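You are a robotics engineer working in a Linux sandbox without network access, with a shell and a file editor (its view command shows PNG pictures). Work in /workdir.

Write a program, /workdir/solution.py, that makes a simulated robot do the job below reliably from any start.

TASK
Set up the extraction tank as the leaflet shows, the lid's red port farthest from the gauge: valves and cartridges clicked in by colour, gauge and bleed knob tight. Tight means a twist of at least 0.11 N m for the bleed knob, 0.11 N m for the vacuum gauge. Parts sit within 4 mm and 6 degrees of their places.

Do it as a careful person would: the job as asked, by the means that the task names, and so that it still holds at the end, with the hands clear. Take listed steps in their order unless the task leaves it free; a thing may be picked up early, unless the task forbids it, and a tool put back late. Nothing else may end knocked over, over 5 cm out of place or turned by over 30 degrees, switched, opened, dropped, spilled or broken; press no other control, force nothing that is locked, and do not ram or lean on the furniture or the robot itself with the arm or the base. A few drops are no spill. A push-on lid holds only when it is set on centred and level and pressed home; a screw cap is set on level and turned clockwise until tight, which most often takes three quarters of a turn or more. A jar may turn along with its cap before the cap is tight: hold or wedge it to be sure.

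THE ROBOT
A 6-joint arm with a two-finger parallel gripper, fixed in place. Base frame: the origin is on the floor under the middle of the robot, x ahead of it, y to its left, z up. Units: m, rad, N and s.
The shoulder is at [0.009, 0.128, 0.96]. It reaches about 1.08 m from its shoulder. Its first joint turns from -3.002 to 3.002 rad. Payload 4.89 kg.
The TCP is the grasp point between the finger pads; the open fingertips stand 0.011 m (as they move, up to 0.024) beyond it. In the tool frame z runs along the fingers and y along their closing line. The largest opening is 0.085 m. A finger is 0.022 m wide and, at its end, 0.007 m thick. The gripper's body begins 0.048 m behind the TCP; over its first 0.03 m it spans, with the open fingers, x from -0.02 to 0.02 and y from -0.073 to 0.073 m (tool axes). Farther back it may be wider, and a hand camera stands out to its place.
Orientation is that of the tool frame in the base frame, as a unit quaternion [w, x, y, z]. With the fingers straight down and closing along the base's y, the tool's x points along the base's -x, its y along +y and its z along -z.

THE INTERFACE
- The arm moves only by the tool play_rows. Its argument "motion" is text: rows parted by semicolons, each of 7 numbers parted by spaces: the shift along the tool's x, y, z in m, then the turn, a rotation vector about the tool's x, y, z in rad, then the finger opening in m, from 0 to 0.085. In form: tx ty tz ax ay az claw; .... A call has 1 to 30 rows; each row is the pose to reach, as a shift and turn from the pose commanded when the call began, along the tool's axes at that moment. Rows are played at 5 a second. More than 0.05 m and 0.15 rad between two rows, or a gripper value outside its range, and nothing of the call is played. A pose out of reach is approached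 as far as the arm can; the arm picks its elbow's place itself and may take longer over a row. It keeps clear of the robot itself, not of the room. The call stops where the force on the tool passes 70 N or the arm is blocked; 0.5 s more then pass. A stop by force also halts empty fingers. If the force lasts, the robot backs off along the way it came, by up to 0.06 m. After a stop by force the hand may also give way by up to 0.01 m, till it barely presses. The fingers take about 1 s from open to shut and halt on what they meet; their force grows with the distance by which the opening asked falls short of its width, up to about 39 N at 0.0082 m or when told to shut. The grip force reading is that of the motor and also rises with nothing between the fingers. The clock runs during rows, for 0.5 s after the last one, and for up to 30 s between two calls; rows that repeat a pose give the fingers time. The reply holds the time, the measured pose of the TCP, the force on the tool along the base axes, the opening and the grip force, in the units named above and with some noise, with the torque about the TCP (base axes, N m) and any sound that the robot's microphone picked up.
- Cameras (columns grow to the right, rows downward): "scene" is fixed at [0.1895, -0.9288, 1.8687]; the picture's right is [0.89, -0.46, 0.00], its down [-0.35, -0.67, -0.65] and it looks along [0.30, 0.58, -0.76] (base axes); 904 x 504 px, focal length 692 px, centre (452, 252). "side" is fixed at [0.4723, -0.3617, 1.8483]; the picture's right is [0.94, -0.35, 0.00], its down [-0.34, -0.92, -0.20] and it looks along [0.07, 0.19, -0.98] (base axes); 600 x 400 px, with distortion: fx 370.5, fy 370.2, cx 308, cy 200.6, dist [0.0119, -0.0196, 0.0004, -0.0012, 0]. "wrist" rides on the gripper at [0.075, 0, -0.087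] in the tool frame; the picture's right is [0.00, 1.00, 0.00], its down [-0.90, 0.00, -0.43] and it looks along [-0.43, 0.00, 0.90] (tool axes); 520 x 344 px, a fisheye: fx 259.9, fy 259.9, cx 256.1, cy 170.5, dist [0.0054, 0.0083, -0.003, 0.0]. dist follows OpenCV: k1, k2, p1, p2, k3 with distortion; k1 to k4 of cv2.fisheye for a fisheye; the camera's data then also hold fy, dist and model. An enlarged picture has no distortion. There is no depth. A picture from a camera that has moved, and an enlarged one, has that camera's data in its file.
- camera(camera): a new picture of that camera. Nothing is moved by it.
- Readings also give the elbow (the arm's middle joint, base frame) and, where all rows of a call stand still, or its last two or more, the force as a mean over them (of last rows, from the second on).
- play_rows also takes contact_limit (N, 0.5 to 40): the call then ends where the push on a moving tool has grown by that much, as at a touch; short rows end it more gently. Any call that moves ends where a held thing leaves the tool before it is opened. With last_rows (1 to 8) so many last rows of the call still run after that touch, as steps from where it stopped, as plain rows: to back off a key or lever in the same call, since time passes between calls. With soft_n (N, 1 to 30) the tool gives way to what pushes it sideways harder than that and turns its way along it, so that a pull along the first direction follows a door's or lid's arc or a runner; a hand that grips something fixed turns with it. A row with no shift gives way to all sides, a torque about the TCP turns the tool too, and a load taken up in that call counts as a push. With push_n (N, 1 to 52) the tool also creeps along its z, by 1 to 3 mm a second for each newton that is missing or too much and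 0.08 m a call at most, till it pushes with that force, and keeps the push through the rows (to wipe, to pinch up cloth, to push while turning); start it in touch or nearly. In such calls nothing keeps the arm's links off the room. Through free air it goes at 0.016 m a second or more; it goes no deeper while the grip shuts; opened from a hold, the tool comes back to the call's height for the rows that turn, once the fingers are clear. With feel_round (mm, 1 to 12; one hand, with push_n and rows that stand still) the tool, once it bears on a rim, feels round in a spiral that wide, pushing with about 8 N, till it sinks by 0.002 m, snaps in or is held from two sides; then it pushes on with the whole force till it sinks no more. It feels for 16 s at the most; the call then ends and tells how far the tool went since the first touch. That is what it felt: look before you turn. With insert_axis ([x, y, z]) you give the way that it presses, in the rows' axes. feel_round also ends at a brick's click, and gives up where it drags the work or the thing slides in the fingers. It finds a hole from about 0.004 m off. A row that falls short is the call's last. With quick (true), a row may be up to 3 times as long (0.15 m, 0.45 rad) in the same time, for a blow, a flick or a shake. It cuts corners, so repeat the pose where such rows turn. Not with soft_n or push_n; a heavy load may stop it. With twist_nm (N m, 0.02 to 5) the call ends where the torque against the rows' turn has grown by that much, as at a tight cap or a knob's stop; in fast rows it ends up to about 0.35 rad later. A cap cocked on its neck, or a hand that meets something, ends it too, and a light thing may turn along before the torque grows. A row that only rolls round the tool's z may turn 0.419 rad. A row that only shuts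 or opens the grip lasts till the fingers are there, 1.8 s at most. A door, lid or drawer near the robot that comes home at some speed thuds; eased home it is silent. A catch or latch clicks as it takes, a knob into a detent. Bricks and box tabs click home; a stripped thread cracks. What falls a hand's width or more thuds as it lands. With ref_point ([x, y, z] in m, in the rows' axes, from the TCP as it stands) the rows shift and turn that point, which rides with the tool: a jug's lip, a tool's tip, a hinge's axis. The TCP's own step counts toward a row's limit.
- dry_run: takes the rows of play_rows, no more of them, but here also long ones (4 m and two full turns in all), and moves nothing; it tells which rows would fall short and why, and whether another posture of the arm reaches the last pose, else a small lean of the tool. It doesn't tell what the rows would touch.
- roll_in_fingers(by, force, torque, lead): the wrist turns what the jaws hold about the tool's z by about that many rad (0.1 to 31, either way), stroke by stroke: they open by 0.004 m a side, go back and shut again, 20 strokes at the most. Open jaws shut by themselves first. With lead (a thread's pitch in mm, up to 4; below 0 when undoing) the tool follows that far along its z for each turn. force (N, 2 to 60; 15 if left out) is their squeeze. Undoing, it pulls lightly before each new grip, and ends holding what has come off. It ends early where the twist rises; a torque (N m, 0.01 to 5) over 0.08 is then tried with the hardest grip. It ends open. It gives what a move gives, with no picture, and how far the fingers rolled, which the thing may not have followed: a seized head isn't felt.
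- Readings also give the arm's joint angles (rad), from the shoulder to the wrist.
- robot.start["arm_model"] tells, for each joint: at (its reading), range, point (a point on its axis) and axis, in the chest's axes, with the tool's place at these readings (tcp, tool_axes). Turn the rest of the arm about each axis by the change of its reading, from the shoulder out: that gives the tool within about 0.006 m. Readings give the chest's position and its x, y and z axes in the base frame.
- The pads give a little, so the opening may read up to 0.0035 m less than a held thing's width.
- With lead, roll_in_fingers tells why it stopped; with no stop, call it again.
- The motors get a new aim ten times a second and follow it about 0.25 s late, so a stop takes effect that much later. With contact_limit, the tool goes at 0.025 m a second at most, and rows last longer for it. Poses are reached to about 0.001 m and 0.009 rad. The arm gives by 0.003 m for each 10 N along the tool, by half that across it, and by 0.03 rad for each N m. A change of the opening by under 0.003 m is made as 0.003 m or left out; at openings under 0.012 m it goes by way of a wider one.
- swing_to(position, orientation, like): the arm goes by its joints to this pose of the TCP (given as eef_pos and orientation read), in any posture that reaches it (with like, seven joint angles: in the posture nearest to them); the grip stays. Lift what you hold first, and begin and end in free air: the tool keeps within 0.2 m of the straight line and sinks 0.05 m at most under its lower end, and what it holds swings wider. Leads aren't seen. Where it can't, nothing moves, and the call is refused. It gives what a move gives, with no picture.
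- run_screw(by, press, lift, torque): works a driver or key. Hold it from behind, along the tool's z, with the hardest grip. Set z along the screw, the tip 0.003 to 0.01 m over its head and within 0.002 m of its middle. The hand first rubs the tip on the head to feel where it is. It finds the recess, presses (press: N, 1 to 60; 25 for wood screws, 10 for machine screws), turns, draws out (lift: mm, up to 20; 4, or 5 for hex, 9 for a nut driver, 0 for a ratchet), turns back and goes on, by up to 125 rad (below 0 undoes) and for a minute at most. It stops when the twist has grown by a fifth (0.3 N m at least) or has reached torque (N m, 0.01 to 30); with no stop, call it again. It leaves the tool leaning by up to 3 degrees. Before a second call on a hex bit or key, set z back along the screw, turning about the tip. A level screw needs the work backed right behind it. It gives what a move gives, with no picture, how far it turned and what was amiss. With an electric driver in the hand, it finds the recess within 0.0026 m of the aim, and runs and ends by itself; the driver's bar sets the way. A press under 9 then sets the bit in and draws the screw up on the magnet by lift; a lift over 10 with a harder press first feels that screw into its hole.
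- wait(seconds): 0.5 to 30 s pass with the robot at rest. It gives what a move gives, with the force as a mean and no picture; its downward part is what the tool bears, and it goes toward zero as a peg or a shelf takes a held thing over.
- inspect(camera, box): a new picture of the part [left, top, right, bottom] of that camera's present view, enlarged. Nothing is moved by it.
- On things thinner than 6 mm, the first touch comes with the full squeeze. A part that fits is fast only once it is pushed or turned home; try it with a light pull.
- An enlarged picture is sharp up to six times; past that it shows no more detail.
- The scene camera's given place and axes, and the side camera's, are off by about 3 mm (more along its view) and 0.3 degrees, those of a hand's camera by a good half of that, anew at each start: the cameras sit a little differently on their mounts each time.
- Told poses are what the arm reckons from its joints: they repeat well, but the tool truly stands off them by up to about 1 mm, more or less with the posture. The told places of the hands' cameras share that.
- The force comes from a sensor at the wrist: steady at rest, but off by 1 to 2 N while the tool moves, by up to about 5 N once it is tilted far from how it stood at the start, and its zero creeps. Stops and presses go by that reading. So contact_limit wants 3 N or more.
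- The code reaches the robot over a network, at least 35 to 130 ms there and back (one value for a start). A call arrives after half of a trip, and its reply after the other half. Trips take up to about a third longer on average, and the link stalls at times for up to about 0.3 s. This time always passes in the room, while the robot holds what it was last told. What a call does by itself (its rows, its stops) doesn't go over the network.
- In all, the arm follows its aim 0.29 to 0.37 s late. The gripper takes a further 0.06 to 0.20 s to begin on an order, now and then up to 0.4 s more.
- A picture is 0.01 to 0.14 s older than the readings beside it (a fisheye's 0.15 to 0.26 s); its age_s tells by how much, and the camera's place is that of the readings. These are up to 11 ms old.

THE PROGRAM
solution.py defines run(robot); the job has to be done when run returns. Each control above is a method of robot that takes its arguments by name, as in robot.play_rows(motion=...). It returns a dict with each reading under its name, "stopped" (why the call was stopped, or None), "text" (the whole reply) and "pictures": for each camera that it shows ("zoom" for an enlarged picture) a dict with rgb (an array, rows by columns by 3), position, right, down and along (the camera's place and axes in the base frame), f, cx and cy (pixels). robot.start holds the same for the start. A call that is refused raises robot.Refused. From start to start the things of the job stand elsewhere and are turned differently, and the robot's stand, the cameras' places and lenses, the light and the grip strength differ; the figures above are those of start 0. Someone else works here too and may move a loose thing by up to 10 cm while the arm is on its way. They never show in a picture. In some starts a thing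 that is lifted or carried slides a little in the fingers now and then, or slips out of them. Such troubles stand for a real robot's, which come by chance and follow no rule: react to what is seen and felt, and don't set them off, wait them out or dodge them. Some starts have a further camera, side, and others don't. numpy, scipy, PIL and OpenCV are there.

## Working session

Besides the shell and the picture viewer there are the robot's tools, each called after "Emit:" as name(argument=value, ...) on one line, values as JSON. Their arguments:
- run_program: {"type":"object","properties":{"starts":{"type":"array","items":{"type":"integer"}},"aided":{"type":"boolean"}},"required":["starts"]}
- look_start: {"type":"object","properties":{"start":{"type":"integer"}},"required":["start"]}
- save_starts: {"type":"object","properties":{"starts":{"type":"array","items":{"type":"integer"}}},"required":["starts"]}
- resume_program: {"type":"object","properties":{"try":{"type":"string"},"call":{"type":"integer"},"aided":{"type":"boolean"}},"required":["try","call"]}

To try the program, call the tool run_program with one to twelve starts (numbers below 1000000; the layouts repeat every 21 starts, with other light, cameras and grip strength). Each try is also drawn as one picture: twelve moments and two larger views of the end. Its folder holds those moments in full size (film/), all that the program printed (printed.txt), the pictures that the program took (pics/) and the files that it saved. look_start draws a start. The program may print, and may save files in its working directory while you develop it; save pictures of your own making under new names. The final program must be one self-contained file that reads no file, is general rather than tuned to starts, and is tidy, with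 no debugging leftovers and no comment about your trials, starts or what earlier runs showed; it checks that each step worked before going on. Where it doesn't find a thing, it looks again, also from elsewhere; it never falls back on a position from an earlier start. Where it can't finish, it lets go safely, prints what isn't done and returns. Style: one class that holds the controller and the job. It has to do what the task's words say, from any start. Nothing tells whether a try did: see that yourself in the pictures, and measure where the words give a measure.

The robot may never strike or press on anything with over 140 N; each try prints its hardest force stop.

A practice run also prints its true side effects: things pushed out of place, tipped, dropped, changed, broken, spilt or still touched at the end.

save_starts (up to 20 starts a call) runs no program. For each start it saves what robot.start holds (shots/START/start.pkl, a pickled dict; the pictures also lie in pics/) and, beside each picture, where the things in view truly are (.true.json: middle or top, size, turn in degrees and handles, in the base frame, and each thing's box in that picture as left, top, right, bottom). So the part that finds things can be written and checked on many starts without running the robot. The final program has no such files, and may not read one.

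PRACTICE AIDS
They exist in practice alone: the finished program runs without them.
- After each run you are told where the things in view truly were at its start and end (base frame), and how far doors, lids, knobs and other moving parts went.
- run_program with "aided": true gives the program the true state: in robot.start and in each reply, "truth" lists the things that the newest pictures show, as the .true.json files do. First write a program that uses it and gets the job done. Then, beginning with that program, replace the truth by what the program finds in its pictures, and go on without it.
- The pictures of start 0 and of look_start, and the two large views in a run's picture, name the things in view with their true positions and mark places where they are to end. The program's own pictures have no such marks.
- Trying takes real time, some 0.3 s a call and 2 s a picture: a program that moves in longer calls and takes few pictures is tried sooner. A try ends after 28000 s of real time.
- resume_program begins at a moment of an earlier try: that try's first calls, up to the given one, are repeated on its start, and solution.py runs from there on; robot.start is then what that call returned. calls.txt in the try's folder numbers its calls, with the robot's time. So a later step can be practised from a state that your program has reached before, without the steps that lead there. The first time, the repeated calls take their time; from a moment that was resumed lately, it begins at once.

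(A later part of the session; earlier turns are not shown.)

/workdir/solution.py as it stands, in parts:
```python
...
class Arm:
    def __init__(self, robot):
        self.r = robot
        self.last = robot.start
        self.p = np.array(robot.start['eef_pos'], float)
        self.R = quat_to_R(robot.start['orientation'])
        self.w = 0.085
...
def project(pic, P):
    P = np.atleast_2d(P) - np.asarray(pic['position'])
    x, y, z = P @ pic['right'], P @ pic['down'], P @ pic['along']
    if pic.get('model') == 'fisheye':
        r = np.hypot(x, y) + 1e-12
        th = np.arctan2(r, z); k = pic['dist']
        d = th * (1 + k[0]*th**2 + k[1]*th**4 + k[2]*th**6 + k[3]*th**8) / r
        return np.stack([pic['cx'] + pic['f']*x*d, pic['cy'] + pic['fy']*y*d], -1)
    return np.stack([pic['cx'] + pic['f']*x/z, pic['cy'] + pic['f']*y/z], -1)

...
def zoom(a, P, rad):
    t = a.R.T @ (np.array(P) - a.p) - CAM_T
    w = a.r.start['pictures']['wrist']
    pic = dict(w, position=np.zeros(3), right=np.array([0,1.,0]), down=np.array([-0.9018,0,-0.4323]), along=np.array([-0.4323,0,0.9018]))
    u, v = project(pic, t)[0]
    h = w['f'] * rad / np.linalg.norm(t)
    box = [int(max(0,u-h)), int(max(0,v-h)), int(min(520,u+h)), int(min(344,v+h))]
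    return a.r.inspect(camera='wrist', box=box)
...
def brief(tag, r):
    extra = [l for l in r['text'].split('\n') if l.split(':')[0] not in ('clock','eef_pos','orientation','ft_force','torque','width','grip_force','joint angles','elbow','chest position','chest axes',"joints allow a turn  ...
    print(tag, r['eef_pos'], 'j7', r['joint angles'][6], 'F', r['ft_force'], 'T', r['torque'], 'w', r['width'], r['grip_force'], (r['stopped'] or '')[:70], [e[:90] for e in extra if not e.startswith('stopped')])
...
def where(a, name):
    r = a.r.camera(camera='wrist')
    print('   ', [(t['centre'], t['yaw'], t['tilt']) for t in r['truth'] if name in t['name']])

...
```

View /workdir/pics/a.png

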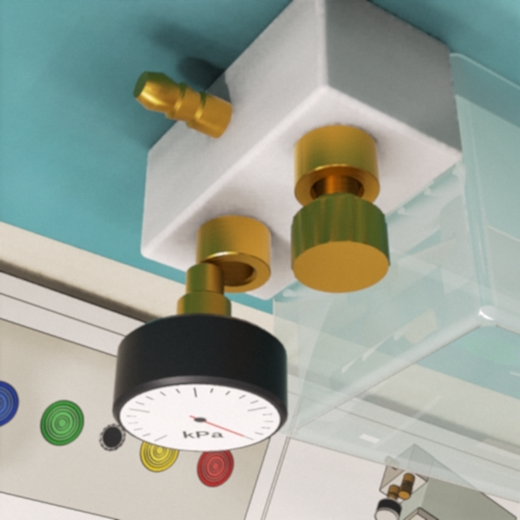

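```bash
cd /workdir; mkdir -p src
cat > src/a_head.py <<'EOF'
"""Sets up the extraction tank in the order of its leaflet.

Bleed knob, gauge, vial holder, vials, lid, valves, cartridges. Things are found by matching
their shapes to pictures of the hand camera, grips are planned against these shapes, and each
step is checked by force, sound or sight before the next one begins.

A pose is a 4 x 4 matrix in the base frame. Shapes are written in millimetres; all else is in
metres, radians and newtons.
"""
import itertools
from types import SimpleNamespace as Record

import cv2
import numpy as np
from scipy.spatial.transform import Rotation

MM = 1e-3
X, Y, Z = np.eye(3)
SURFACES = ('red', 'yellow', 'green', 'blue', 'brass', 'brown', 'black', 'white', 'hole', 'mat', 'grey')
LID_PORTS = {'red': 72, 'yellow': 32, 'green': -32, 'blue': -72}
TANK_PORTS = {'bleed knob': (-26, -130, 50), 'vacuum gauge': (18, -130, 50)}
STAND_HOLES = {'bleed knob': (-45, -340, 13), 'vacuum gauge': (-45, -260, 13)}


# ---------------------------------------------------------------- geometry

def frame(position=(0, 0, 0), turn=(0, 0, 0)):
    """The pose with this position and this rotation vector or matrix."""
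    pose = np.eye(4)
    pose[:3, :3] = turn if np.ndim(turn) == 2 else cv2.Rodrigues(np.array(turn, float))[0]
    pose[:3, 3] = position
    return pose


def inverse(pose):
    return frame(-pose[:3, :3].T @ pose[:3, 3], pose[:3, :3].T)


def apply(pose, points):
    return np.asarray(points) @ pose[:3, :3].T + pose[:3, 3]


def rotation_vector(pose):
    return Rotation.from_matrix(pose[:3, :3]).as_rotvec()


def unit(vector):
    return vector / (np.linalg.norm(vector, axis=-1, keepdims=True) + 1e-12)


def raised(pose, height):
    return frame(height * Z) @ pose


def nudged(pose, step, pivot):
    """The pose after a shift step[:3] and a turn step[3:] about pivot, all in its own axes."""
    return pose @ frame(pivot + step[:3], step[3:]) @ frame(-pivot)


def lean(pose):
    """The angle between the pose's z and the vertical."""
    return np.arccos(np.clip(pose[2, 2], -1, 1))


def heading(pose):
    return np.arctan2(pose[1, 0], pose[0, 0])


def levelled(pose):
    return frame(pose[:3, 3], heading(pose) * Z)


# ---------------------------------------------------------------- shapes

def prism(colour, z, half, at=(0, 0), cap=None, edges='all'):
    """An upright cylinder (half is its radius) or box (half is its half size in x and y).

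    cap is the colour of its top. edges tells which of its edges show: 'all', 'top' or 'none'.
    """
    is_round = np.ndim(half) == 0
    half = np.broadcast_to(half, 2) * MM
    at = np.array(at) * MM
    if is_round:
        angles = np.linspace(0, 2 * np.pi, 20, endpoint=False)
        outline = np.c_[np.cos(angles), np.sin(angles)] * half
    else:
        outline = np.array([(1, 1), (-1, 1), (-1, -1), (1, -1)]) * half
    corners = np.array([(*point, level * MM) for level in z for point in outline + at])
    return Record(colour=colour, cap=cap, low=z[0] * MM, high=z[1] * MM, half=half, at=at,
                  radius=half[0] if is_round else 0.0, corners=corners, edges=edges)


def shape(kind, prisms, anchor, grips=(), flat=False):
    """A thing's shape: anchor is the prism by which it is spotted, grips are the prisms to hold."""
    corners = np.vstack([part.corners for part in prisms])
    middle = (corners.min(0) + corners.max(0)) / 2
    return Record(kind=kind, prisms=prisms, anchor=prisms[anchor], grips=[prisms[i] for i in grips],
                  flat=flat, corners=corners, middle=middle,
                  size=np.linalg.norm(corners - middle, axis=1).max())


def valve_shape(colour):
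    return shape('valve', [prism('white', (0, 20), 2.5), prism(colour, (20, 36), 8.35),
                           prism(None, (36, 36), 4.2, edges='top')], 1, [1])


def cartridge_shape(colour):
    return shape('cartridge', [prism('white', (0, 9), 2.1), prism('white', (9, 43), 7.85),
                               prism(colour, (43, 67), 7.85), prism('white', (67, 72.5), 7.85, edges='none'),
                               prism('white', (72.5, 74), 10)], 2, [1])


KNOB = shape('knob', [prism('brass', (0, 10), 5), prism('brass', (10, 12), 7, edges='none'),
                      prism('brass', (12, 26), 10.8)], 2, [2])
GAUGE = shape('gauge', [prism('brass', (0, 10), 5), prism('brass', (10, 24), 7),
                        prism('black', (24, 41.5), 21), prism('white', (42, 42), 19.2, edges='top')], 2, [2])
VIAL = shape('vial', [prism('brown', (0, 56), 10)], 0, [0])
HOLDER = shape('holder', [prism('white', (-22, -20), (33, 88), edges='top'),
                          prism('white', (-22, 0), (20, 92), edges='top'),
                          *[prism('hole', (0.01, 0.01), 10.55, (0, y), edges='top') for y in LID_PORTS.values()],
                          prism('white', (0, 28), 4.5, edges='none'),
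                          prism('white', (28, 44), 8, edges='none')], 3, [7], flat=True)
LID = shape('lid', [prism(None, (-18, -10), (35, 95), edges='none'),
                    prism('white', (-10, 0), (44, 104), edges='top'),
                    *[prism(colour, (0.01, 0.01), 12.35, (0, y), edges='top') for colour, y in LID_PORTS.items()],
                    *[prism(None, (0.02, 0.02), 4, (0, y), edges='top') for y in LID_PORTS.values()],
                    prism('black', (0, 22), 7.8, edges='none')], 2, [10], flat=True)
TANK = shape('tank', [prism('white', (0, 38), (42, 22), (0, -124), edges='top'),
                      *[prism('brass', (38, z), 10, (x, y)) for x, y, z in TANK_PORTS.values()],
                      *[prism(None, (z, z), 6.3, (x, y), edges='top') for x, y, z in TANK_PORTS.values()],
                      *[prism('glass', (0, 80), (3, 102), (x, 0), edges='none') for x in (-39, 39)],
                      *[prism('glass', (0, 80), (42, 3), (0, y), edges='none') for y in (-99, 99)]], 1, flat=True)
MAT = shape('mat', [prism('mat', (-8, 0), (164.5, 379), (-64.5, -19), edges='none'),
                    prism('grey', (0, 23), (10, 88), (-115, 250), edges='top'),
                    prism('grey', (0, 12), (10, 88), (-125, -288), edges='top'),
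                    prism('grey', (0, 13), (12.5, 52.5), (-45, -300), edges='top'),
                    prism('grey', (0, 14), (17.7, 95.7), (-195, -288), edges='top')], 0, flat=True)


def outline_distance(part, points):
    """The signed distance of points from a prism's outline, seen along z."""
    excess = np.abs(points[..., :2] - part.at) - part.half + part.radius
    outside = np.hypot(np.maximum(excess[..., 0], 0), np.maximum(excess[..., 1], 0))
    return outside + np.minimum(np.maximum(excess[..., 0], excess[..., 1]), 0) - part.radius


def prism_distance(part, points):
    """The signed distance of points from a prism."""
    across = outline_distance(part, points)
    along = np.maximum(part.low - points[..., 2], points[..., 2] - part.high)
    return np.hypot(np.maximum(across, 0), np.maximum(along, 0)) + np.minimum(np.maximum(across, along), 0)


def hidden(prisms, points, eye):
    """Which of the points the prisms hide from the eye."""
    rays = unit(eye - points)
    rise = np.where(np.abs(rays[:, 2]) < 1e-6, 1e-6, rays[:, 2])
    covered = np.zeros(len(points), bool)
    for part in prisms:
        if part.colour == 'glass' or part.high == part.low:
            continue
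        ends = (np.array([[part.low - 1e-5], [part.high + 1e-5]]) - points[:, 2]) / rise
        first, last = np.maximum(ends.min(0), 0.5 * MM), np.minimum(ends.max(0), 1.0)
        nearest = np.sum((part.at - points[:, :2]) * rays[:, :2], 1) / (np.sum(rays[:, :2] ** 2, 1) + 1e-9)
        probes = points + rays * np.array([first, last, np.clip(nearest, first, last)])[..., None]
        covered |= (first <= last) & (outline_distance(part, probes).min(0) < -0.1 * MM)
    return covered


def visible_edges(model, eye, spacing):
    """Points on the edges that a shape shows to the eye, with the edges' directions there."""
    lines = []

    def add_line(start, end):
        steps = np.linspace(0.08, 0.92, max(2, int(np.linalg.norm(end - start) / spacing)))[:, None]
        lines.append(np.hstack([start + steps * (end - start), np.tile(unit(end - start), (len(steps), 1))]))

    for part in model.prisms:
        if part.edges == 'none':
            continue
        if not part.radius:
            for start, end in zip(part.corners[4:], np.roll(part.corners[4:], 1, 0)):
                add_line(start, end)
            continue
        angles = np.linspace(0, 2 * np.pi, max(12, int(6.3 * part.radius / spacing)), endpoint=False)
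        ring = np.c_[np.cos(angles), np.sin(angles), 0 * angles]
        for level in (part.low, part.high) if part.edges == 'all' else (part.high,):
            if part.high > part.low or eye[2] > level:
                lines.append(np.hstack([ring * part.radius + (*part.at, level), np.cross(Z, ring)]))
        offset = np.r_[eye[:2] - part.at, 0]
        ratio = part.radius / (np.linalg.norm(offset) + 1e-9)
        if part.edges == 'all' and ratio < 0.7:
            for side in (-1, 1):
                out = part.radius * (ratio * unit(offset) + side * np.sqrt(1 - ratio ** 2) * np.cross(Z, unit(offset)))
                add_line(out + (*part.at, part.low), out + (*part.at, part.high))
    edges = np.vstack(lines)
    return edges[~hidden(model.prisms, edges[:, :3], eye)]


# ---------------------------------------------------------------- the hand

def fingertip(opening):
    """How far the fingertips stand beyond the TCP."""
    return np.sqrt(0.0571 ** 2 - (opening / 2 - 0.005) ** 2) - 0.0329


def finger_boxes(opening):
    """Opposite corners, in the tool frame, of boxes round the pads and links of both fingers."""
    half, tip = opening / 2, fingertip(opening)
    boxes = [((-0.011, half, tip - 0.038), (0.011, half + 0.007, tip)),
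             ((-0.008, half + 0.007, tip - 0.038), (0.008, half + 0.013, tip - 0.008)),
             ((-0.015, half + 0.002, tip - 0.06), (0.015, half + 0.031, tip - 0.036)),
             ((-0.02, 0, -0.1), (0.02, max(0.056, half + 0.031), tip - 0.058))]
    return [np.array(box) * (1, side, 1) for box in boxes for side in (1, -1)]


def hand_balls(opening):
    """Balls (x, y, z, radius) in the tool frame that outline the hand and its camera."""
    balls = [(0, 0, z, 0.039) for z in np.arange(-0.24, -0.1, 0.02)]
    balls += [(0.081, 0, -0.099, 0.021), (0.055, 0, -0.11, 0.01), (-0.045, 0, -0.1, 0.022)]
    for box in finger_boxes(opening):
        spacing = 0.0035 if box[1, 2] > fingertip(opening) - 0.01 else 0.011
        ticks = [np.linspace(a, b, 2 + int(abs(b - a) / spacing)) for a, b in box.T]
        grid = np.array(list(itertools.product(*ticks)))
        balls += [(*point, 0) for point in grid[np.isclose(grid[:, None], box).any((1, 2))]]
    return np.array(balls)


EOF
cat > src/b_vision.py <<'EOF'
# ---------------------------------------------------------------- pictures

def ramp(values, low, high):
    return np.clip((values - low) / (high - low), 0, 1)


def surface_maps(rgb, pixel):
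    """For each of SURFACES, how much each pixel looks like it, from -1 to 1; pixel is a pixel's size."""
    hue, saturation, value = cv2.split(cv2.cvtColor(cv2.GaussianBlur(rgb, (0, 0), 0.6), cv2.COLOR_RGB2HSV))

    def tint(middle, spread, least):
        off = np.abs((hue - middle + 180) % 360 - 180)
        return ramp(off, spread + 3, spread - 3) * ramp(saturation, least - 0.1, least + 0.1) * ramp(value, 0.06, 0.14)

    reach = int(0.03 / pixel) | 1
    around = cv2.morphologyEx(value, cv2.MORPH_CLOSE, np.ones((reach, reach), np.uint8))
    pale = ramp(saturation, 0.26, 0.14)
    maps = dict(red=tint(357, 14, 0.45), yellow=tint(54, 13, 0.45), green=tint(125, 32, 0.4),
                blue=tint(225, 17, 0.5), brass=tint(50, 21, 0.48), brown=tint(20, 13, 0.42),
                black=ramp(value, 0.36, 0.22) * ramp(saturation * value, 0.1, 0.05),
                white=pale * ramp(value, 0.35, 0.55), mat=tint(186, 20, 0.25),
                hole=ramp(value / (around + 0.01), 0.9, 0.75) * ramp(saturation, 0.45, 0.3),
                grey=ramp(saturation, 0.33, 0.2))
    return np.array([2 * maps[name] - 1 for name in SURFACES], np.float32)


def make_view(picture, distance):
    """A picture without distortion, made ready for matching things about that far away."""
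    rgb = picture['rgb'].astype(np.float32) / 255
    camera = frame(picture['position'], np.array([picture['right'], picture['down'], picture['along']]).T)
    return Record(rgb=rgb, told=camera, camera=camera, f=picture['f'], pixel=distance / picture['f'],
                  centre=np.array([picture['cx'], picture['cy']]) - 0.5, clear=np.ones(rgb.shape[:2], np.uint8),
                  lab=cv2.GaussianBlur(cv2.cvtColor(rgb, cv2.COLOR_RGB2Lab), (0, 0), 0.8),
                  maps=surface_maps(rgb, distance / picture['f']))


def project(view, points):
    local = (points - view.camera[:3, 3]) @ view.camera[:3, :3]
    return view.centre + view.f * local[..., :2] / np.maximum(local[..., 2:], 0.01)


def sample(image, pixels):
    """The image's values at a two-dimensional array of pixel positions; zero outside it."""
    return cv2.remap(image, pixels.astype(np.float32), None, cv2.INTER_LINEAR)


def fill_hull(image, pixels, value):
    cv2.fillConvexPoly(image, cv2.convexHull(np.clip(pixels * 16, -1e5, 1e5).astype(np.int32)), value, shift=4)


def blank(view, mask, model, pose):
    """Clears the pixels of a thing in a mask."""
    for part in model.prisms:
        if part.colour != 'glass':
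            fill_hull(mask, project(view, apply(pose, part.corners)), 0)


def share_in_view(view, model, pose):
    return sample(view.clear, project(view, apply(pose, model.corners))[None]).mean()


def colour_match(model, pose, views):
    """The area over which the views agree with the shape's colours less that where they don't,
    and that as a share of all that is seen of it. White counts less, as many things are white."""
    agreed = seen = 0.0
    for view in views:
        pixels = project(view, apply(pose, model.corners))
        low = np.maximum(pixels.min(0), 0).astype(int)
        high = np.minimum(pixels.max(0) + 2, view.clear.shape[::-1]).astype(int)
        if (high <= low).any():
            continue
        window = np.s_[low[1]:high[1], low[0]:high[0]]
        eye = (view.camera[:3, 3] - pose[:3, 3]) @ pose[:3, 2]
        outlines = np.split(pixels - low, np.cumsum([len(part.corners) for part in model.prisms])[:-1])
        labels = np.zeros((high - low)[::-1], np.uint8)
        for part, outline in sorted(zip(model.prisms, outlines),
                                    key=lambda pair: -max(pair[0].low - eye, eye - pair[0].high)):
            if part.colour != 'glass' and (part.high > part.low or eye > part.high):
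                fill_hull(labels, outline, SURFACES.index(part.colour) + 1 if part.colour else 0)
        labels *= view.unclaimed[window]
        area = (np.linalg.norm(apply(pose, model.middle) - view.camera[:3, 3]) / view.f) ** 2
        for colour in {part.colour for part in model.prisms} & set(SURFACES):
            index = SURFACES.index(colour)
            values = view.maps[index][window][labels == index + 1]
            weight = area * (0.25 if colour == 'white' else 1.0)
            agreed += weight * values.sum()
            seen += weight * len(values)
    return agreed, agreed / (seen + 1e-9)


def climb(model, pose, views, steps, rounds=3):
    """Moves a pose to where the shape's colours match best, by ever smaller steps along its own axes."""
    pivot = model.middle if model.flat else anchor_point(model)
    best = colour_match(model, pose, views)[0]
    moves = [move for move in np.diag(steps) if move.any()]
    for scale in 0.5 ** np.arange(rounds):
        for _ in range(12):
            before = best
            for move in moves:
                for sign in (scale, -scale):
                    trial = nudged(pose, sign * move, pivot)
                    score = colour_match(model, trial, views)[0]
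                    if score > best:
                        best, pose = score, trial
                        break
            if best == before:
                break
    return pose


def anchor_point(model):
    return np.r_[model.anchor.at, (model.anchor.low + model.anchor.high) / 2]


def measure_edges(model, pose, view, reach):
    """Looks for the shape's edges within reach of where the pose puts them.

    Gives the edge points, the edges' normals in the picture, how far along these the edges
    were found in pixels, and how distinct they were.
    """
    eye = apply(inverse(pose), view.camera[:3, 3])
    pixel = np.linalg.norm(eye - model.middle) / view.f
    edges = visible_edges(model, eye, max(0.8 * MM, 4 * pixel))
    points = apply(pose, edges[:, :3])
    pixels = project(view, points)
    usable = sample(view.inner, pixels[None])[0] > 0
    points, pixels, edges = points[usable], pixels[usable], edges[usable]
    if not len(points):
        return points, pixels, np.zeros(0), np.zeros(0)
    along = unit(project(view, points + 1e-4 * edges[:, 3:] @ pose[:3, :3].T) - pixels)
    normals = np.c_[-along[:, 1], along[:, 0]]
    span = max(2.0, reach / pixel)
    offsets = np.arange(-np.ceil(span) - 1, np.ceil(span) + 1.1, 0.5)
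    lines = pixels[:, None] + normals[:, None] * offsets[:, None]
    profile = sum(sample(view.lab, lines + shift * along[:, None]) for shift in (-1.5, 0, 1.5)) / 3
    slope = np.linalg.norm((profile[:, 2:] - profile[:, :-2]) * (0.7, 1, 1), axis=2)
    left, middle, right = slope[:, :-2], slope[:, 1:-1], slope[:, 2:]
    peaks = np.sqrt(middle) * (middle >= left) * (middle >= right) * np.exp(-(offsets[2:-2] / span) ** 2)
    best = np.arange(len(points)), peaks.argmax(1)
    fine = (right - left)[best] / (4 * np.maximum((2 * middle - left - right)[best], 1e-6))
    strength = ramp(middle[best], 0.6, 3.0) * (peaks[best] > 0)
    return points, normals, offsets[2:-2][best[1]] + np.clip(fine, -0.5, 0.5), strength


def edge_equations(model, pose, view, reach):
    """Weighted linear equations for a nudge of the pose (6 columns) and of the camera (6 more)."""
    points, normals, offsets, strength = measure_edges(model, pose, view, reach)
    local = apply(inverse(view.camera), points)
    gradient = view.f / local[:, 2:] * np.c_[normals, -np.sum(normals * local[:, :2], 1) / local[:, 2]]
    own = gradient @ view.camera[:3, :3].T @ pose[:3, :3]
    arm = apply(inverse(pose), points) - model.middle
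    return np.hstack([own, np.cross(arm, own), -gradient, -np.cross(local, gradient)]), offsets, strength


def robust_step(matrix, offsets, strength, scale, drift, spread):
    """Solves edge equations, distrusting offsets beyond scale, with the total drift kept within spread."""
    step = np.zeros(len(spread))
    for width in (3 * scale, 2 * scale, scale, scale):
        weights = 0.5 * strength / (1 + ((offsets - matrix @ step) / width) ** 2) ** 2
        step = np.linalg.solve(matrix.T @ (matrix * weights[:, None]) + np.diag(spread ** -2.0),
                               matrix.T @ (weights * offsets) - drift / spread ** 2)
    return step


def fit_edges(model, pose, views, spread, reaches=(2.0, 1.2, 0.8, 0.5, 0.4)):
    """Fits a pose to the edges in the views; spread is how far it may be off along and about its axes."""
    drift = np.zeros(6)
    for reach in reaches:
        matrix, offsets, strength = map(np.concatenate, zip(*[
            edge_equations(model, pose, view, reach * MM) for view in views]))
        scale = max(0.7, 0.4 * reach * MM / views[0].pixel)
        step = robust_step(matrix[:, :6], offsets, strength, scale, drift, np.array(spread))
        pose, drift = nudged(pose, step, model.middle), drift + step
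    return pose


def edge_match(model, pose, views):
    """The share of the shape's visible edges that the views show."""
    found = []
    for view in views:
        _, _, offsets, strength = measure_edges(model, pose, view, 0.5 * MM)
        found.append(strength * (np.abs(offsets) < max(0.9, 0.35 * MM / view.pixel)))
    found = np.concatenate(found)
    return found.mean() if len(found) else 0.0


def spots(model, views, region, levels, count):
    """The places where the views best agree on a patch of the colour and size of the shape's anchor.

    region is a pose and the half size of a rectangle round it; levels are heights above it.
    """
    origin, half = region
    cell = 2.5 * MM
    grid = np.stack(np.meshgrid(*[np.arange(-side, side, cell) for side in half], [0], indexing='ij'), -1)[:, :, 0]
    images = []
    for view in views:
        image = (view.maps[SURFACES.index(model.anchor.colour)] + 1) / 2 * view.unclaimed
        if model.kind == 'gauge':
            for contour in cv2.findContours((image > 0.4).astype(np.uint8), cv2.RETR_EXTERNAL, cv2.CHAIN_APPROX_SIMPLE)[0]:
                if 0.03 < cv2.minEnclosingCircle(contour)[1] * 2 * view.pixel < 0.075:
                    fill_hull(image, contour[:, 0].astype(float), 1)
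        image = cv2.GaussianBlur(image, (0, 0), 0.5 * model.anchor.radius / view.pixel)
        images.append(np.dstack([image, view.unclaimed.astype(np.float32)]))
    volume = []
    for level in levels:
        points = apply(origin, grid + level * Z)
        seen = np.array([sample(image, project(view, points)) for view, image in zip(views, images)])
        volume.append((seen[..., 0] * seen[..., 1]).sum(0) / np.maximum(seen[..., 1].sum(0) + 0.2, 2))
    volume = np.array(volume)
    places = []
    while len(places) < count and volume.max() > 0.2:
        k, i, j = np.unravel_index(volume.argmax(), volume.shape)
        places.append(apply(origin, grid[i, j] + levels[k] * Z))
        volume[:, np.linalg.norm(grid - grid[i, j], axis=2) < 1.2 * model.anchor.radius + 6 * MM] = 0
    return places


def attitudes(model):
    """The ways in which a thing may be turned, coarsely."""
    if model.flat:
        return [frame(turn=angle * Z) for angle in np.radians(np.arange(0, 360, 7.5))]
    sideways = [frame(turn=angle * Z) @ frame(turn=tip * Y)
                for tip, step in ((np.pi / 2, 22.5), (np.pi / 4, 45)) for angle in np.radians(np.arange(0, 360, step))]
    return [frame(), frame(turn=np.pi * Y)] + sideways


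def best_views(model, pose, views, count=4):
    """The views that show a thing from nearest by."""
    showing = [view for view in views if share_in_view(view, model, pose) > 0.6]
    return sorted(showing, key=lambda view: np.linalg.norm(view.camera[:3, 3] - pose[:3, 3]))[:count]


def settle(model, pose, views):
    """Fits a roughly known pose to the views; gives it with how well it matches, from 0 to 1."""
    if model.flat:
        pose = climb(model, pose, views, [3 * MM, 3 * MM, 4 * MM, 0, 0, 0.04])
        tilt = 1e-4 if model.kind == 'tank' else 0.1
        spread = [0.01, 0.01, 0.01, tilt, tilt, 0.1]
        pose = fit_edges(model, pose, views, spread, (5, 4, 3, 3, 2, 2))
    else:
        pose = climb(model, pose, views, [2.5 * MM, 2.5 * MM, 2.5 * MM, 0.16, 0.16, 0])
        spread = [0.003, 0.003, 0.003, 0.2, 0.2, 1e-4]
    pose = fit_edges(model, pose, views, spread)
    return pose, (max(colour_match(model, pose, views)[1], 0) + edge_match(model, pose, views)) / 2


def search(model, views, region, levels):
    """The pose at which a shape best matches the views within a region, and how well it does."""
    guesses = []
    for place in spots(model, views, region, levels, 14 if model.kind == 'holder' else 6):
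        poses = [frame(place) @ turn @ frame(-anchor_point(model)) for turn in attitudes(model)]
        near = sorted(views, key=lambda view: np.linalg.norm(view.camera[:3, 3] - place))
        near = [view for view in near if sample(view.clear, project(view, place)[None, None])[0, 0]][:3]
        scored = sorted(((colour_match(model, pose, near)[0] / max(len(near), 2), pose) for pose in poses),
                        key=lambda pair: -pair[0])
        guesses += scored[:2]
    results = [(None, 0.0)]
    for _, pose in sorted(guesses, key=lambda pair: -pair[0])[:4]:
        near = best_views(model, pose, views, 3)
        if len(near) >= 2:
            results.append(settle(model, pose, near))
    pose, quality = max(results, key=lambda pair: pair[1])
    if pose is not None and not model.flat and len(near := best_views(model, pose, views, 3)) >= 2:
        flipped = nudged(pose, np.r_[0, 0, 0, np.pi * X], anchor_point(model))
        pose, quality = max((pose, quality), settle(model, flipped, near), key=lambda pair: pair[1])
    return pose, quality


EOF
cat > src/c_control.py <<'EOF'
# ---------------------------------------------------------------- the controller and the job

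class TankSetup:
    """Moves the arm, keeps track of the things on the bench and does the job."""

    WIDE = 0.085
    BENCH_GUESS = 0.75

    def __init__(self, robot):
        self.robot = robot
        self.opening = self.WIDE
        self.read(robot.start)
        self.learn_arm()
        self.mat = None
        self.held = None
        self.correction = frame()
        shapes = {'tank': TANK, 'lid': LID, 'vial holder': HOLDER, 'vacuum gauge': GAUGE}
        shapes.update({f'{colour} cartridge': cartridge_shape(colour) for colour in LID_PORTS})
        shapes.update({f'vial {number}': VIAL for number in range(1, 5)})
        shapes['bleed knob'] = KNOB
        shapes.update({f'{colour} valve': valve_shape(colour) for colour in LID_PORTS})
        self.things = {name: Record(name=name, model=model, pose=None, placed=False)
                       for name, model in shapes.items()}
        self.tank, self.lid, self.holder = (self.things[name] for name in ('tank', 'lid', 'vial holder'))

    # ------------------------------------------------------------ the arm

    def learn_arm(self):
        """Takes the arm's measures and the hand camera's place from the start's data."""
        arm = self.robot.start['arm_model']
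        points, axes = np.array(arm['point']), np.array(arm['axis'])
        side = axes[1]

        def span(a, b):
            return np.linalg.norm(np.cross(points[b] - points[a], side))

        centre = points[5] + axes[5] * ((points[6] - points[5]) @ axes[5])
        self.shoulder = points[0] + self.robot.start['chest position']
        self.stretch = span(1, 3) + span(3, 4) - 0.008
        self.wrist_side = (centre - points[0]) @ side
        self.wrist_length = np.linalg.norm(centre - points[5])
        self.hand_length = np.linalg.norm(arm['tcp'] - centre)
        self.roll_limit = arm['range'][6][1] - 0.1
        self.lens = self.robot.start['pictures']['wrist']
        axes = np.array([self.lens['right'], self.lens['down'], self.lens['along']]).T
        self.mount = inverse(self.tool) @ frame(self.lens['position'], axes)

    def posture(self, tool):
        """The arm's posture at a tool pose: how far it is from full stretch, the roll and bend
        of its wrist, and where the wrist's joints are."""
        centre = tool[:3, 3] - self.hand_length * tool[:3, 2]
        offset = centre - self.shoulder
        swing = np.arctan2(offset[1], offset[0]) - np.arcsin(min(self.wrist_side / np.hypot(*offset[:2]), 1))
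        side = np.array([-np.sin(swing), np.cos(swing), 0])
        inward = unit(np.cross(side, tool[:3, 2]))
        joint = centre + self.wrist_length * inward
        roll = np.arctan2(tool[:3, 0] @ np.cross(tool[:3, 2], inward), tool[:3, 0] @ inward)
        reach = joint - self.wrist_side * side - self.shoulder
        return Record(slack=self.stretch - np.linalg.norm(reach), roll=roll, bend=abs(side @ tool[:3, 2]),
                      outward=np.cross(side, Z), joints=np.array([centre, joint, joint - self.wrist_side * side]))

    def reachable(self, tool, roll_room=0.0):
        posture = self.posture(tool)
        return posture.slack > 0 and abs(posture.roll) < self.roll_limit - roll_room and posture.bend < 0.9

    def drawn_in(self, tool):
        """The pose, moved towards the robot as far as it takes to reach it."""
        while (posture := self.posture(tool)).slack < 0:
            tool = frame(-0.003 * posture.outward) @ tool
        return tool

    def read(self, reply):
        w, x, y, z = reply['orientation']
        self.tool = frame(reply['eef_pos'], Rotation.from_quat([x, y, z, w]).as_matrix())
        self.width = reply['width']
        self.force = np.array(reply.get('mean force', reply['ft_force']))
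        self.reply = reply
        return reply

    def play(self, poses, **options):
        """Plays tool poses as rows; tells whether all of them were played."""
        for first in range(0, len(poses), 30):
            steps = [inverse(self.tool) @ pose for pose in poses[first:first + 30]]
            rows = [' '.join(f'{value:.5f}' for value in (*step[:3, 3], *rotation_vector(step), self.opening))
                    for step in steps]
            if self.read(self.robot.play_rows(motion='; '.join(rows), **options))['stopped']:
                return False
        return True

    def line(self, start, end, step=0.04):
        """Poses from start to end on a straight line, with the wrist rolling the way that it can."""
        tip = np.cross(start[:3, 2], end[:3, 2])
        tip = unit(tip) * np.arctan2(np.linalg.norm(tip), start[:3, 2] @ end[:3, 2])
        rolls = self.posture(start).roll, self.posture(end).roll
        poses = []
        for share in np.linspace(0, 1, 61)[1:]:
            pose = frame(start[:3, 3] + share * (end[:3, 3] - start[:3, 3]), frame(turn=share * tip)[:3, :3] @ start[:3, :3])
            poses.append(pose @ frame(turn=(rolls[0] + share * (rolls[1] - rolls[0]) - self.posture(pose).roll) * Z))
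        if min(self.posture(pose).slack for pose in poses) < -0.004:
            poses = [self.drawn_in(pose) for pose in poses]
        steps = [inverse(a) @ b for a, b in zip([start] + poses, poses)]
        effort = np.cumsum([max(np.linalg.norm(s[:3, 3]) / step, np.linalg.norm(rotation_vector(s)) / 0.125) + 1e-9
                            for s in steps])
        rows = []
        for mark in np.linspace(0, effort[-1], int(effort[-1]) + 2)[1:]:
            i = min(np.searchsorted(effort, mark), len(poses) - 1)
            before = effort[i - 1] if i else 0.0
            back = (effort[i] - mark) / (effort[i] - before)
            rows.append(poses[i] @ frame(-back * steps[i][:3, :3].T @ steps[i][:3, 3], -back * rotation_vector(steps[i])))
        return rows

    def glide(self, target, step=0.04, **options):
        """Moves straight to a pose; tells whether nothing stopped the move."""
        return self.play(self.line(self.tool, target, step), **options)

    def home_in(self, target, within=0.3 * MM):
        """Removes what a move has left of the distance to a pose."""
        for _ in range(4):
            error = inverse(self.tool) @ target
            if np.linalg.norm(error[:3, 3]) < within and np.linalg.norm(rotation_vector(error)) < 0.005:
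                return
            self.glide(target)

    def travel(self, target):
        """Goes to a pose by rising over everything on the bench, crossing and coming down."""
        ceiling = self.ceiling()
        start = self.tool
        up, over = (self.drawn_in(raised(pose, max(ceiling - self.lowest(pose), 0))) for pose in (start, target))
        crossing = self.line(up, over)
        crossing = [raised(pose, np.clip(ceiling - self.lowest(pose), 0, 0.02)) for pose in crossing]
        poses = self.line(start, up) + crossing + self.line(over, target, 0.03)
        return self.play(poses + [target], )

    def lowest(self, tool):
        """The height of the lowest point of the hand and what it holds."""
        points = [(x, y, 0.025) for x in (-0.011, 0.011) for y in (-0.05, 0.05)] + [(0.095, 0, -0.08)]
        if self.held:
            points = np.vstack([points, apply(self.held.in_hand, self.held.thing.model.corners)])
        return apply(tool, points)[:, 2].min()

    def ceiling(self):
        """A height at which the hand passes over everything on the bench."""
        tops = [apply(thing.pose, thing.model.corners)[:, 2].max() for thing in self.things.values()
                if thing.pose is not None and not (self.held and thing is self.held.thing)]
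        return max(tops + [self.mat[2, 3] + 0.08]) + 0.025

    def set_opening(self, opening):
        self.opening = opening
        self.play([self.tool] * 2)

    # ------------------------------------------------------------ looking

    def picture(self, point, radius):
        """An enlarged picture of the hand camera of what lies within radius of a point."""
        local = apply(inverse(self.tool @ self.mount), point)
        distance = np.linalg.norm(local)
        angle = np.arctan2(np.linalg.norm(local[:2]), local[2])
        middle = np.array([self.lens['cx'], self.lens['cy']]) + self.lens['f'] * angle * unit(local[:2])
        half = max(self.lens['f'] * np.arctan(radius / distance), 38)
        size = np.array(self.lens['rgb'].shape[1::-1])
        middle = np.clip(middle, min(half, 100), size - min(half, 100))
        box = np.r_[np.maximum(middle - half, 0), np.minimum(middle + half, size)]
        self.read(self.robot.wait(seconds=0.5))
        picture = self.robot.inspect(camera='wrist', box=[int(value) for value in box])['pictures']['zoom']
        view = make_view(picture, distance)
        view.camera = view.told @ self.correction
        view.tool = self.tool
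        for corners in finger_boxes(self.width):
            fill_hull(view.clear, project(view, apply(self.tool, list(itertools.product(*corners.T)))), 0)
        view.inner = cv2.erode(view.clear, np.ones((9, 9), np.uint8), borderValue=0)
        view.unclaimed = view.clear.copy()
        return view

    def viewpoint(self, point, distance, sideways=0.0, tilt=0.0, spin=0.0):
        """A reachable tool pose whose camera sees a point from above, clear of the fingers.

        The camera looks outwards by tilt (more if the arm is too short), stands off to one
        side by the angle sideways, and is turned about the vertical by spin.
        """
        offset = point - self.shoulder
        outward = np.arctan2(offset[1], offset[0]) - np.arcsin(min(self.wrist_side / np.hypot(*offset[:2]), 1))
        for more in np.arange(0, 1.2, 0.05):
            turn = (frame(turn=outward * Z) @ frame(turn=-(tilt + more) * Y) @ frame(turn=spin * Z)
                    @ frame(turn=(np.pi - 0.24) * Y))
            sight = turn[:3, :3] @ unit(np.array([-0.245, np.tan(sideways), 1]))
            tool = frame(point - distance * sight) @ turn @ frame(-self.mount[:3, 3])
            if self.reachable(tool):
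                return tool
        return self.drawn_in(tool)

    def view_from(self, point, radius, distance, **angles):
        tool = self.viewpoint(point, distance, **angles)
        self.travel(raised(tool, max(self.ceiling() - self.lowest(tool), 0)))
        return self.picture(point, radius)

    def find_mat(self):
        """Finds the work mat roughly in the scene camera's picture, to know where to look."""
        picture = self.robot.camera(camera='scene')['pictures']['scene']
        view = make_view(picture, 1.2)
        view.unclaimed = view.clear
        teal = (view.maps[SURFACES.index('mat')] > 0).astype(np.uint8)
        count, labels, stats, _ = cv2.connectedComponentsWithStats(cv2.morphologyEx(teal, cv2.MORPH_OPEN, np.ones((3, 3))))
        results = [(0.0, None)]
        for label in 1 + np.argsort(-stats[1:, cv2.CC_STAT_AREA])[:3]:
            pixels = np.argwhere(labels == label)[:, ::-1]
            rays = np.c_[(pixels - view.centre) / view.f, np.ones(len(pixels))] @ view.camera[:3, :3].T
            points = view.camera[:3, 3] + rays * ((self.BENCH_GUESS - view.camera[2, 3]) / rays[:, 2:])
            middle, size, angle = cv2.minAreaRect(points[:, :2].astype(np.float32))
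            for yaw in np.radians(angle + (90 if size[0] > size[1] else 0) + np.array([0, 180])):
                pose = frame((*middle, self.BENCH_GUESS), yaw * Z) @ frame(np.r_[-MAT.anchor.at, 0])
                pose = climb(MAT, pose, [view], [0.016, 0.016, 0, 0, 0, 0.04], 4)
                results.append((colour_match(MAT, pose, [view])[0], pose))
        area, pose = max(results, key=lambda pair: pair[0])
        return pose if area > 0.06 else None

    def overview(self, shift=0.0):
        """Overlapping pictures of the mat and the bench round it."""
        columns = np.linspace(-0.44, 0.4, 6) + shift
        if apply(inverse(self.mat), self.tool[:3, 3])[1] > 0:
            columns = columns[::-1]
        places = [(-0.16 + shift / 2, y, 0) for y in columns] + [(0.02 + shift / 2, y, 0) for y in columns[::-1]]
        return [self.view_from(apply(self.mat, place), 0.21, 0.37) for place in places]

EOF
cat > dev/build.py <<'EOF'
import sys,glob
s=''.join(open(f).read() for f in sorted(glob.glob('/workdir/src/*.py')))
for extra in sys.argv[1:]: s+='\n\n'+open(extra).read()
open('/workdir/solution.py','w').write(s)
compile(s,'solution.py','exec')
EOF
cat > dev/collect.py <<'EOF'
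import pickle
def run(robot):
    job = TankSetup(robot)
    job.mat = job.find_mat()
    views = job.overview()
    print(job.mat[:3, 3].round(3), round(np.degrees(heading(job.mat)), 1))
    pickle.dump(dict(mat=job.mat, mount=job.mount, views=[dict(rgb=(v.rgb * 255).round().astype(np.uint8), told=v.told, f=v.f, centre=v.centre, pixel=v.pixel, clear=v.clear, tool=v.tool) for v in views]), open('views.pkl', 'wb'))
EOF
python3 dev/build.py dev/collect.py; cat > dev/t_mat.py <<'EOF'
import sys,pickle,time; sys.path.insert(0,'/workdir')
from solution import *
class R:
    def __init__(s,i): s.start=pickle.load(open(f'/workdir/shots/{i}/start.pkl','rb'))
    def camera(s,camera): return s.start
for i in range(20):
    r=R(i); j=TankSetup(r); t=time.time(); m=j.find_mat(); p=j.posture(j.tool)
    print(i, m[:3,3].round(3), round(np.degrees(heading(m)),1), round(time.time()-t,1), round(p.roll-r.start['joint angles'][6],3), j.mount[:3,3].round(4), round(j.lens['f']), j.lens['rgb'].shape)
print(j.stretch,j.wrist_side,j.wrist_length,j.hand_length,fingertip(0.085),fingertip(0.0),fingertip(.016))
EOF
python3 dev/t_mat.py
```

```text
0 [ 0.792 -0.151  0.75 ] 0.3 0.4 0.0 [ 0.0748  0.     -0.0872] 260 (344, 520, 3)Traceback (most recent call last):
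  File "/workdir/dev/t_mat.py", line 8, in <module>
    print(i, m[:3,3].round(3), round(np.degrees(heading(m)),1), round(time.time()-t,1), round(p.roll-r.start['joint angles'][6],3), j.mount[:3,3].round(4), round(j.lens['f']), j.lens['rgb'].shape)
             ~^^^^^^
TypeError: 'NoneType' object is not subscriptable
```

```bash
cd /workdir && ls && ls src dev runs && wc -l src/*.py
```

```text
dev
pics
runs
shots
solution.py
src
start0
dev:
base.py
build.py
cal5.npy
collect.py
m1.py
m2.py
m3.py
m4.py
m5.py
meas.py
mont.py
t_mat.py

runs:
002_start2
003_start2
004_start0
005_start0
006_start2
007_start2
007_start6
008_start6

src:
a_head.py
b_vision.py
c_control.py
  228 src/a_head.py
  268 src/b_vision.py
  223 src/c_control.py
  719 total
```

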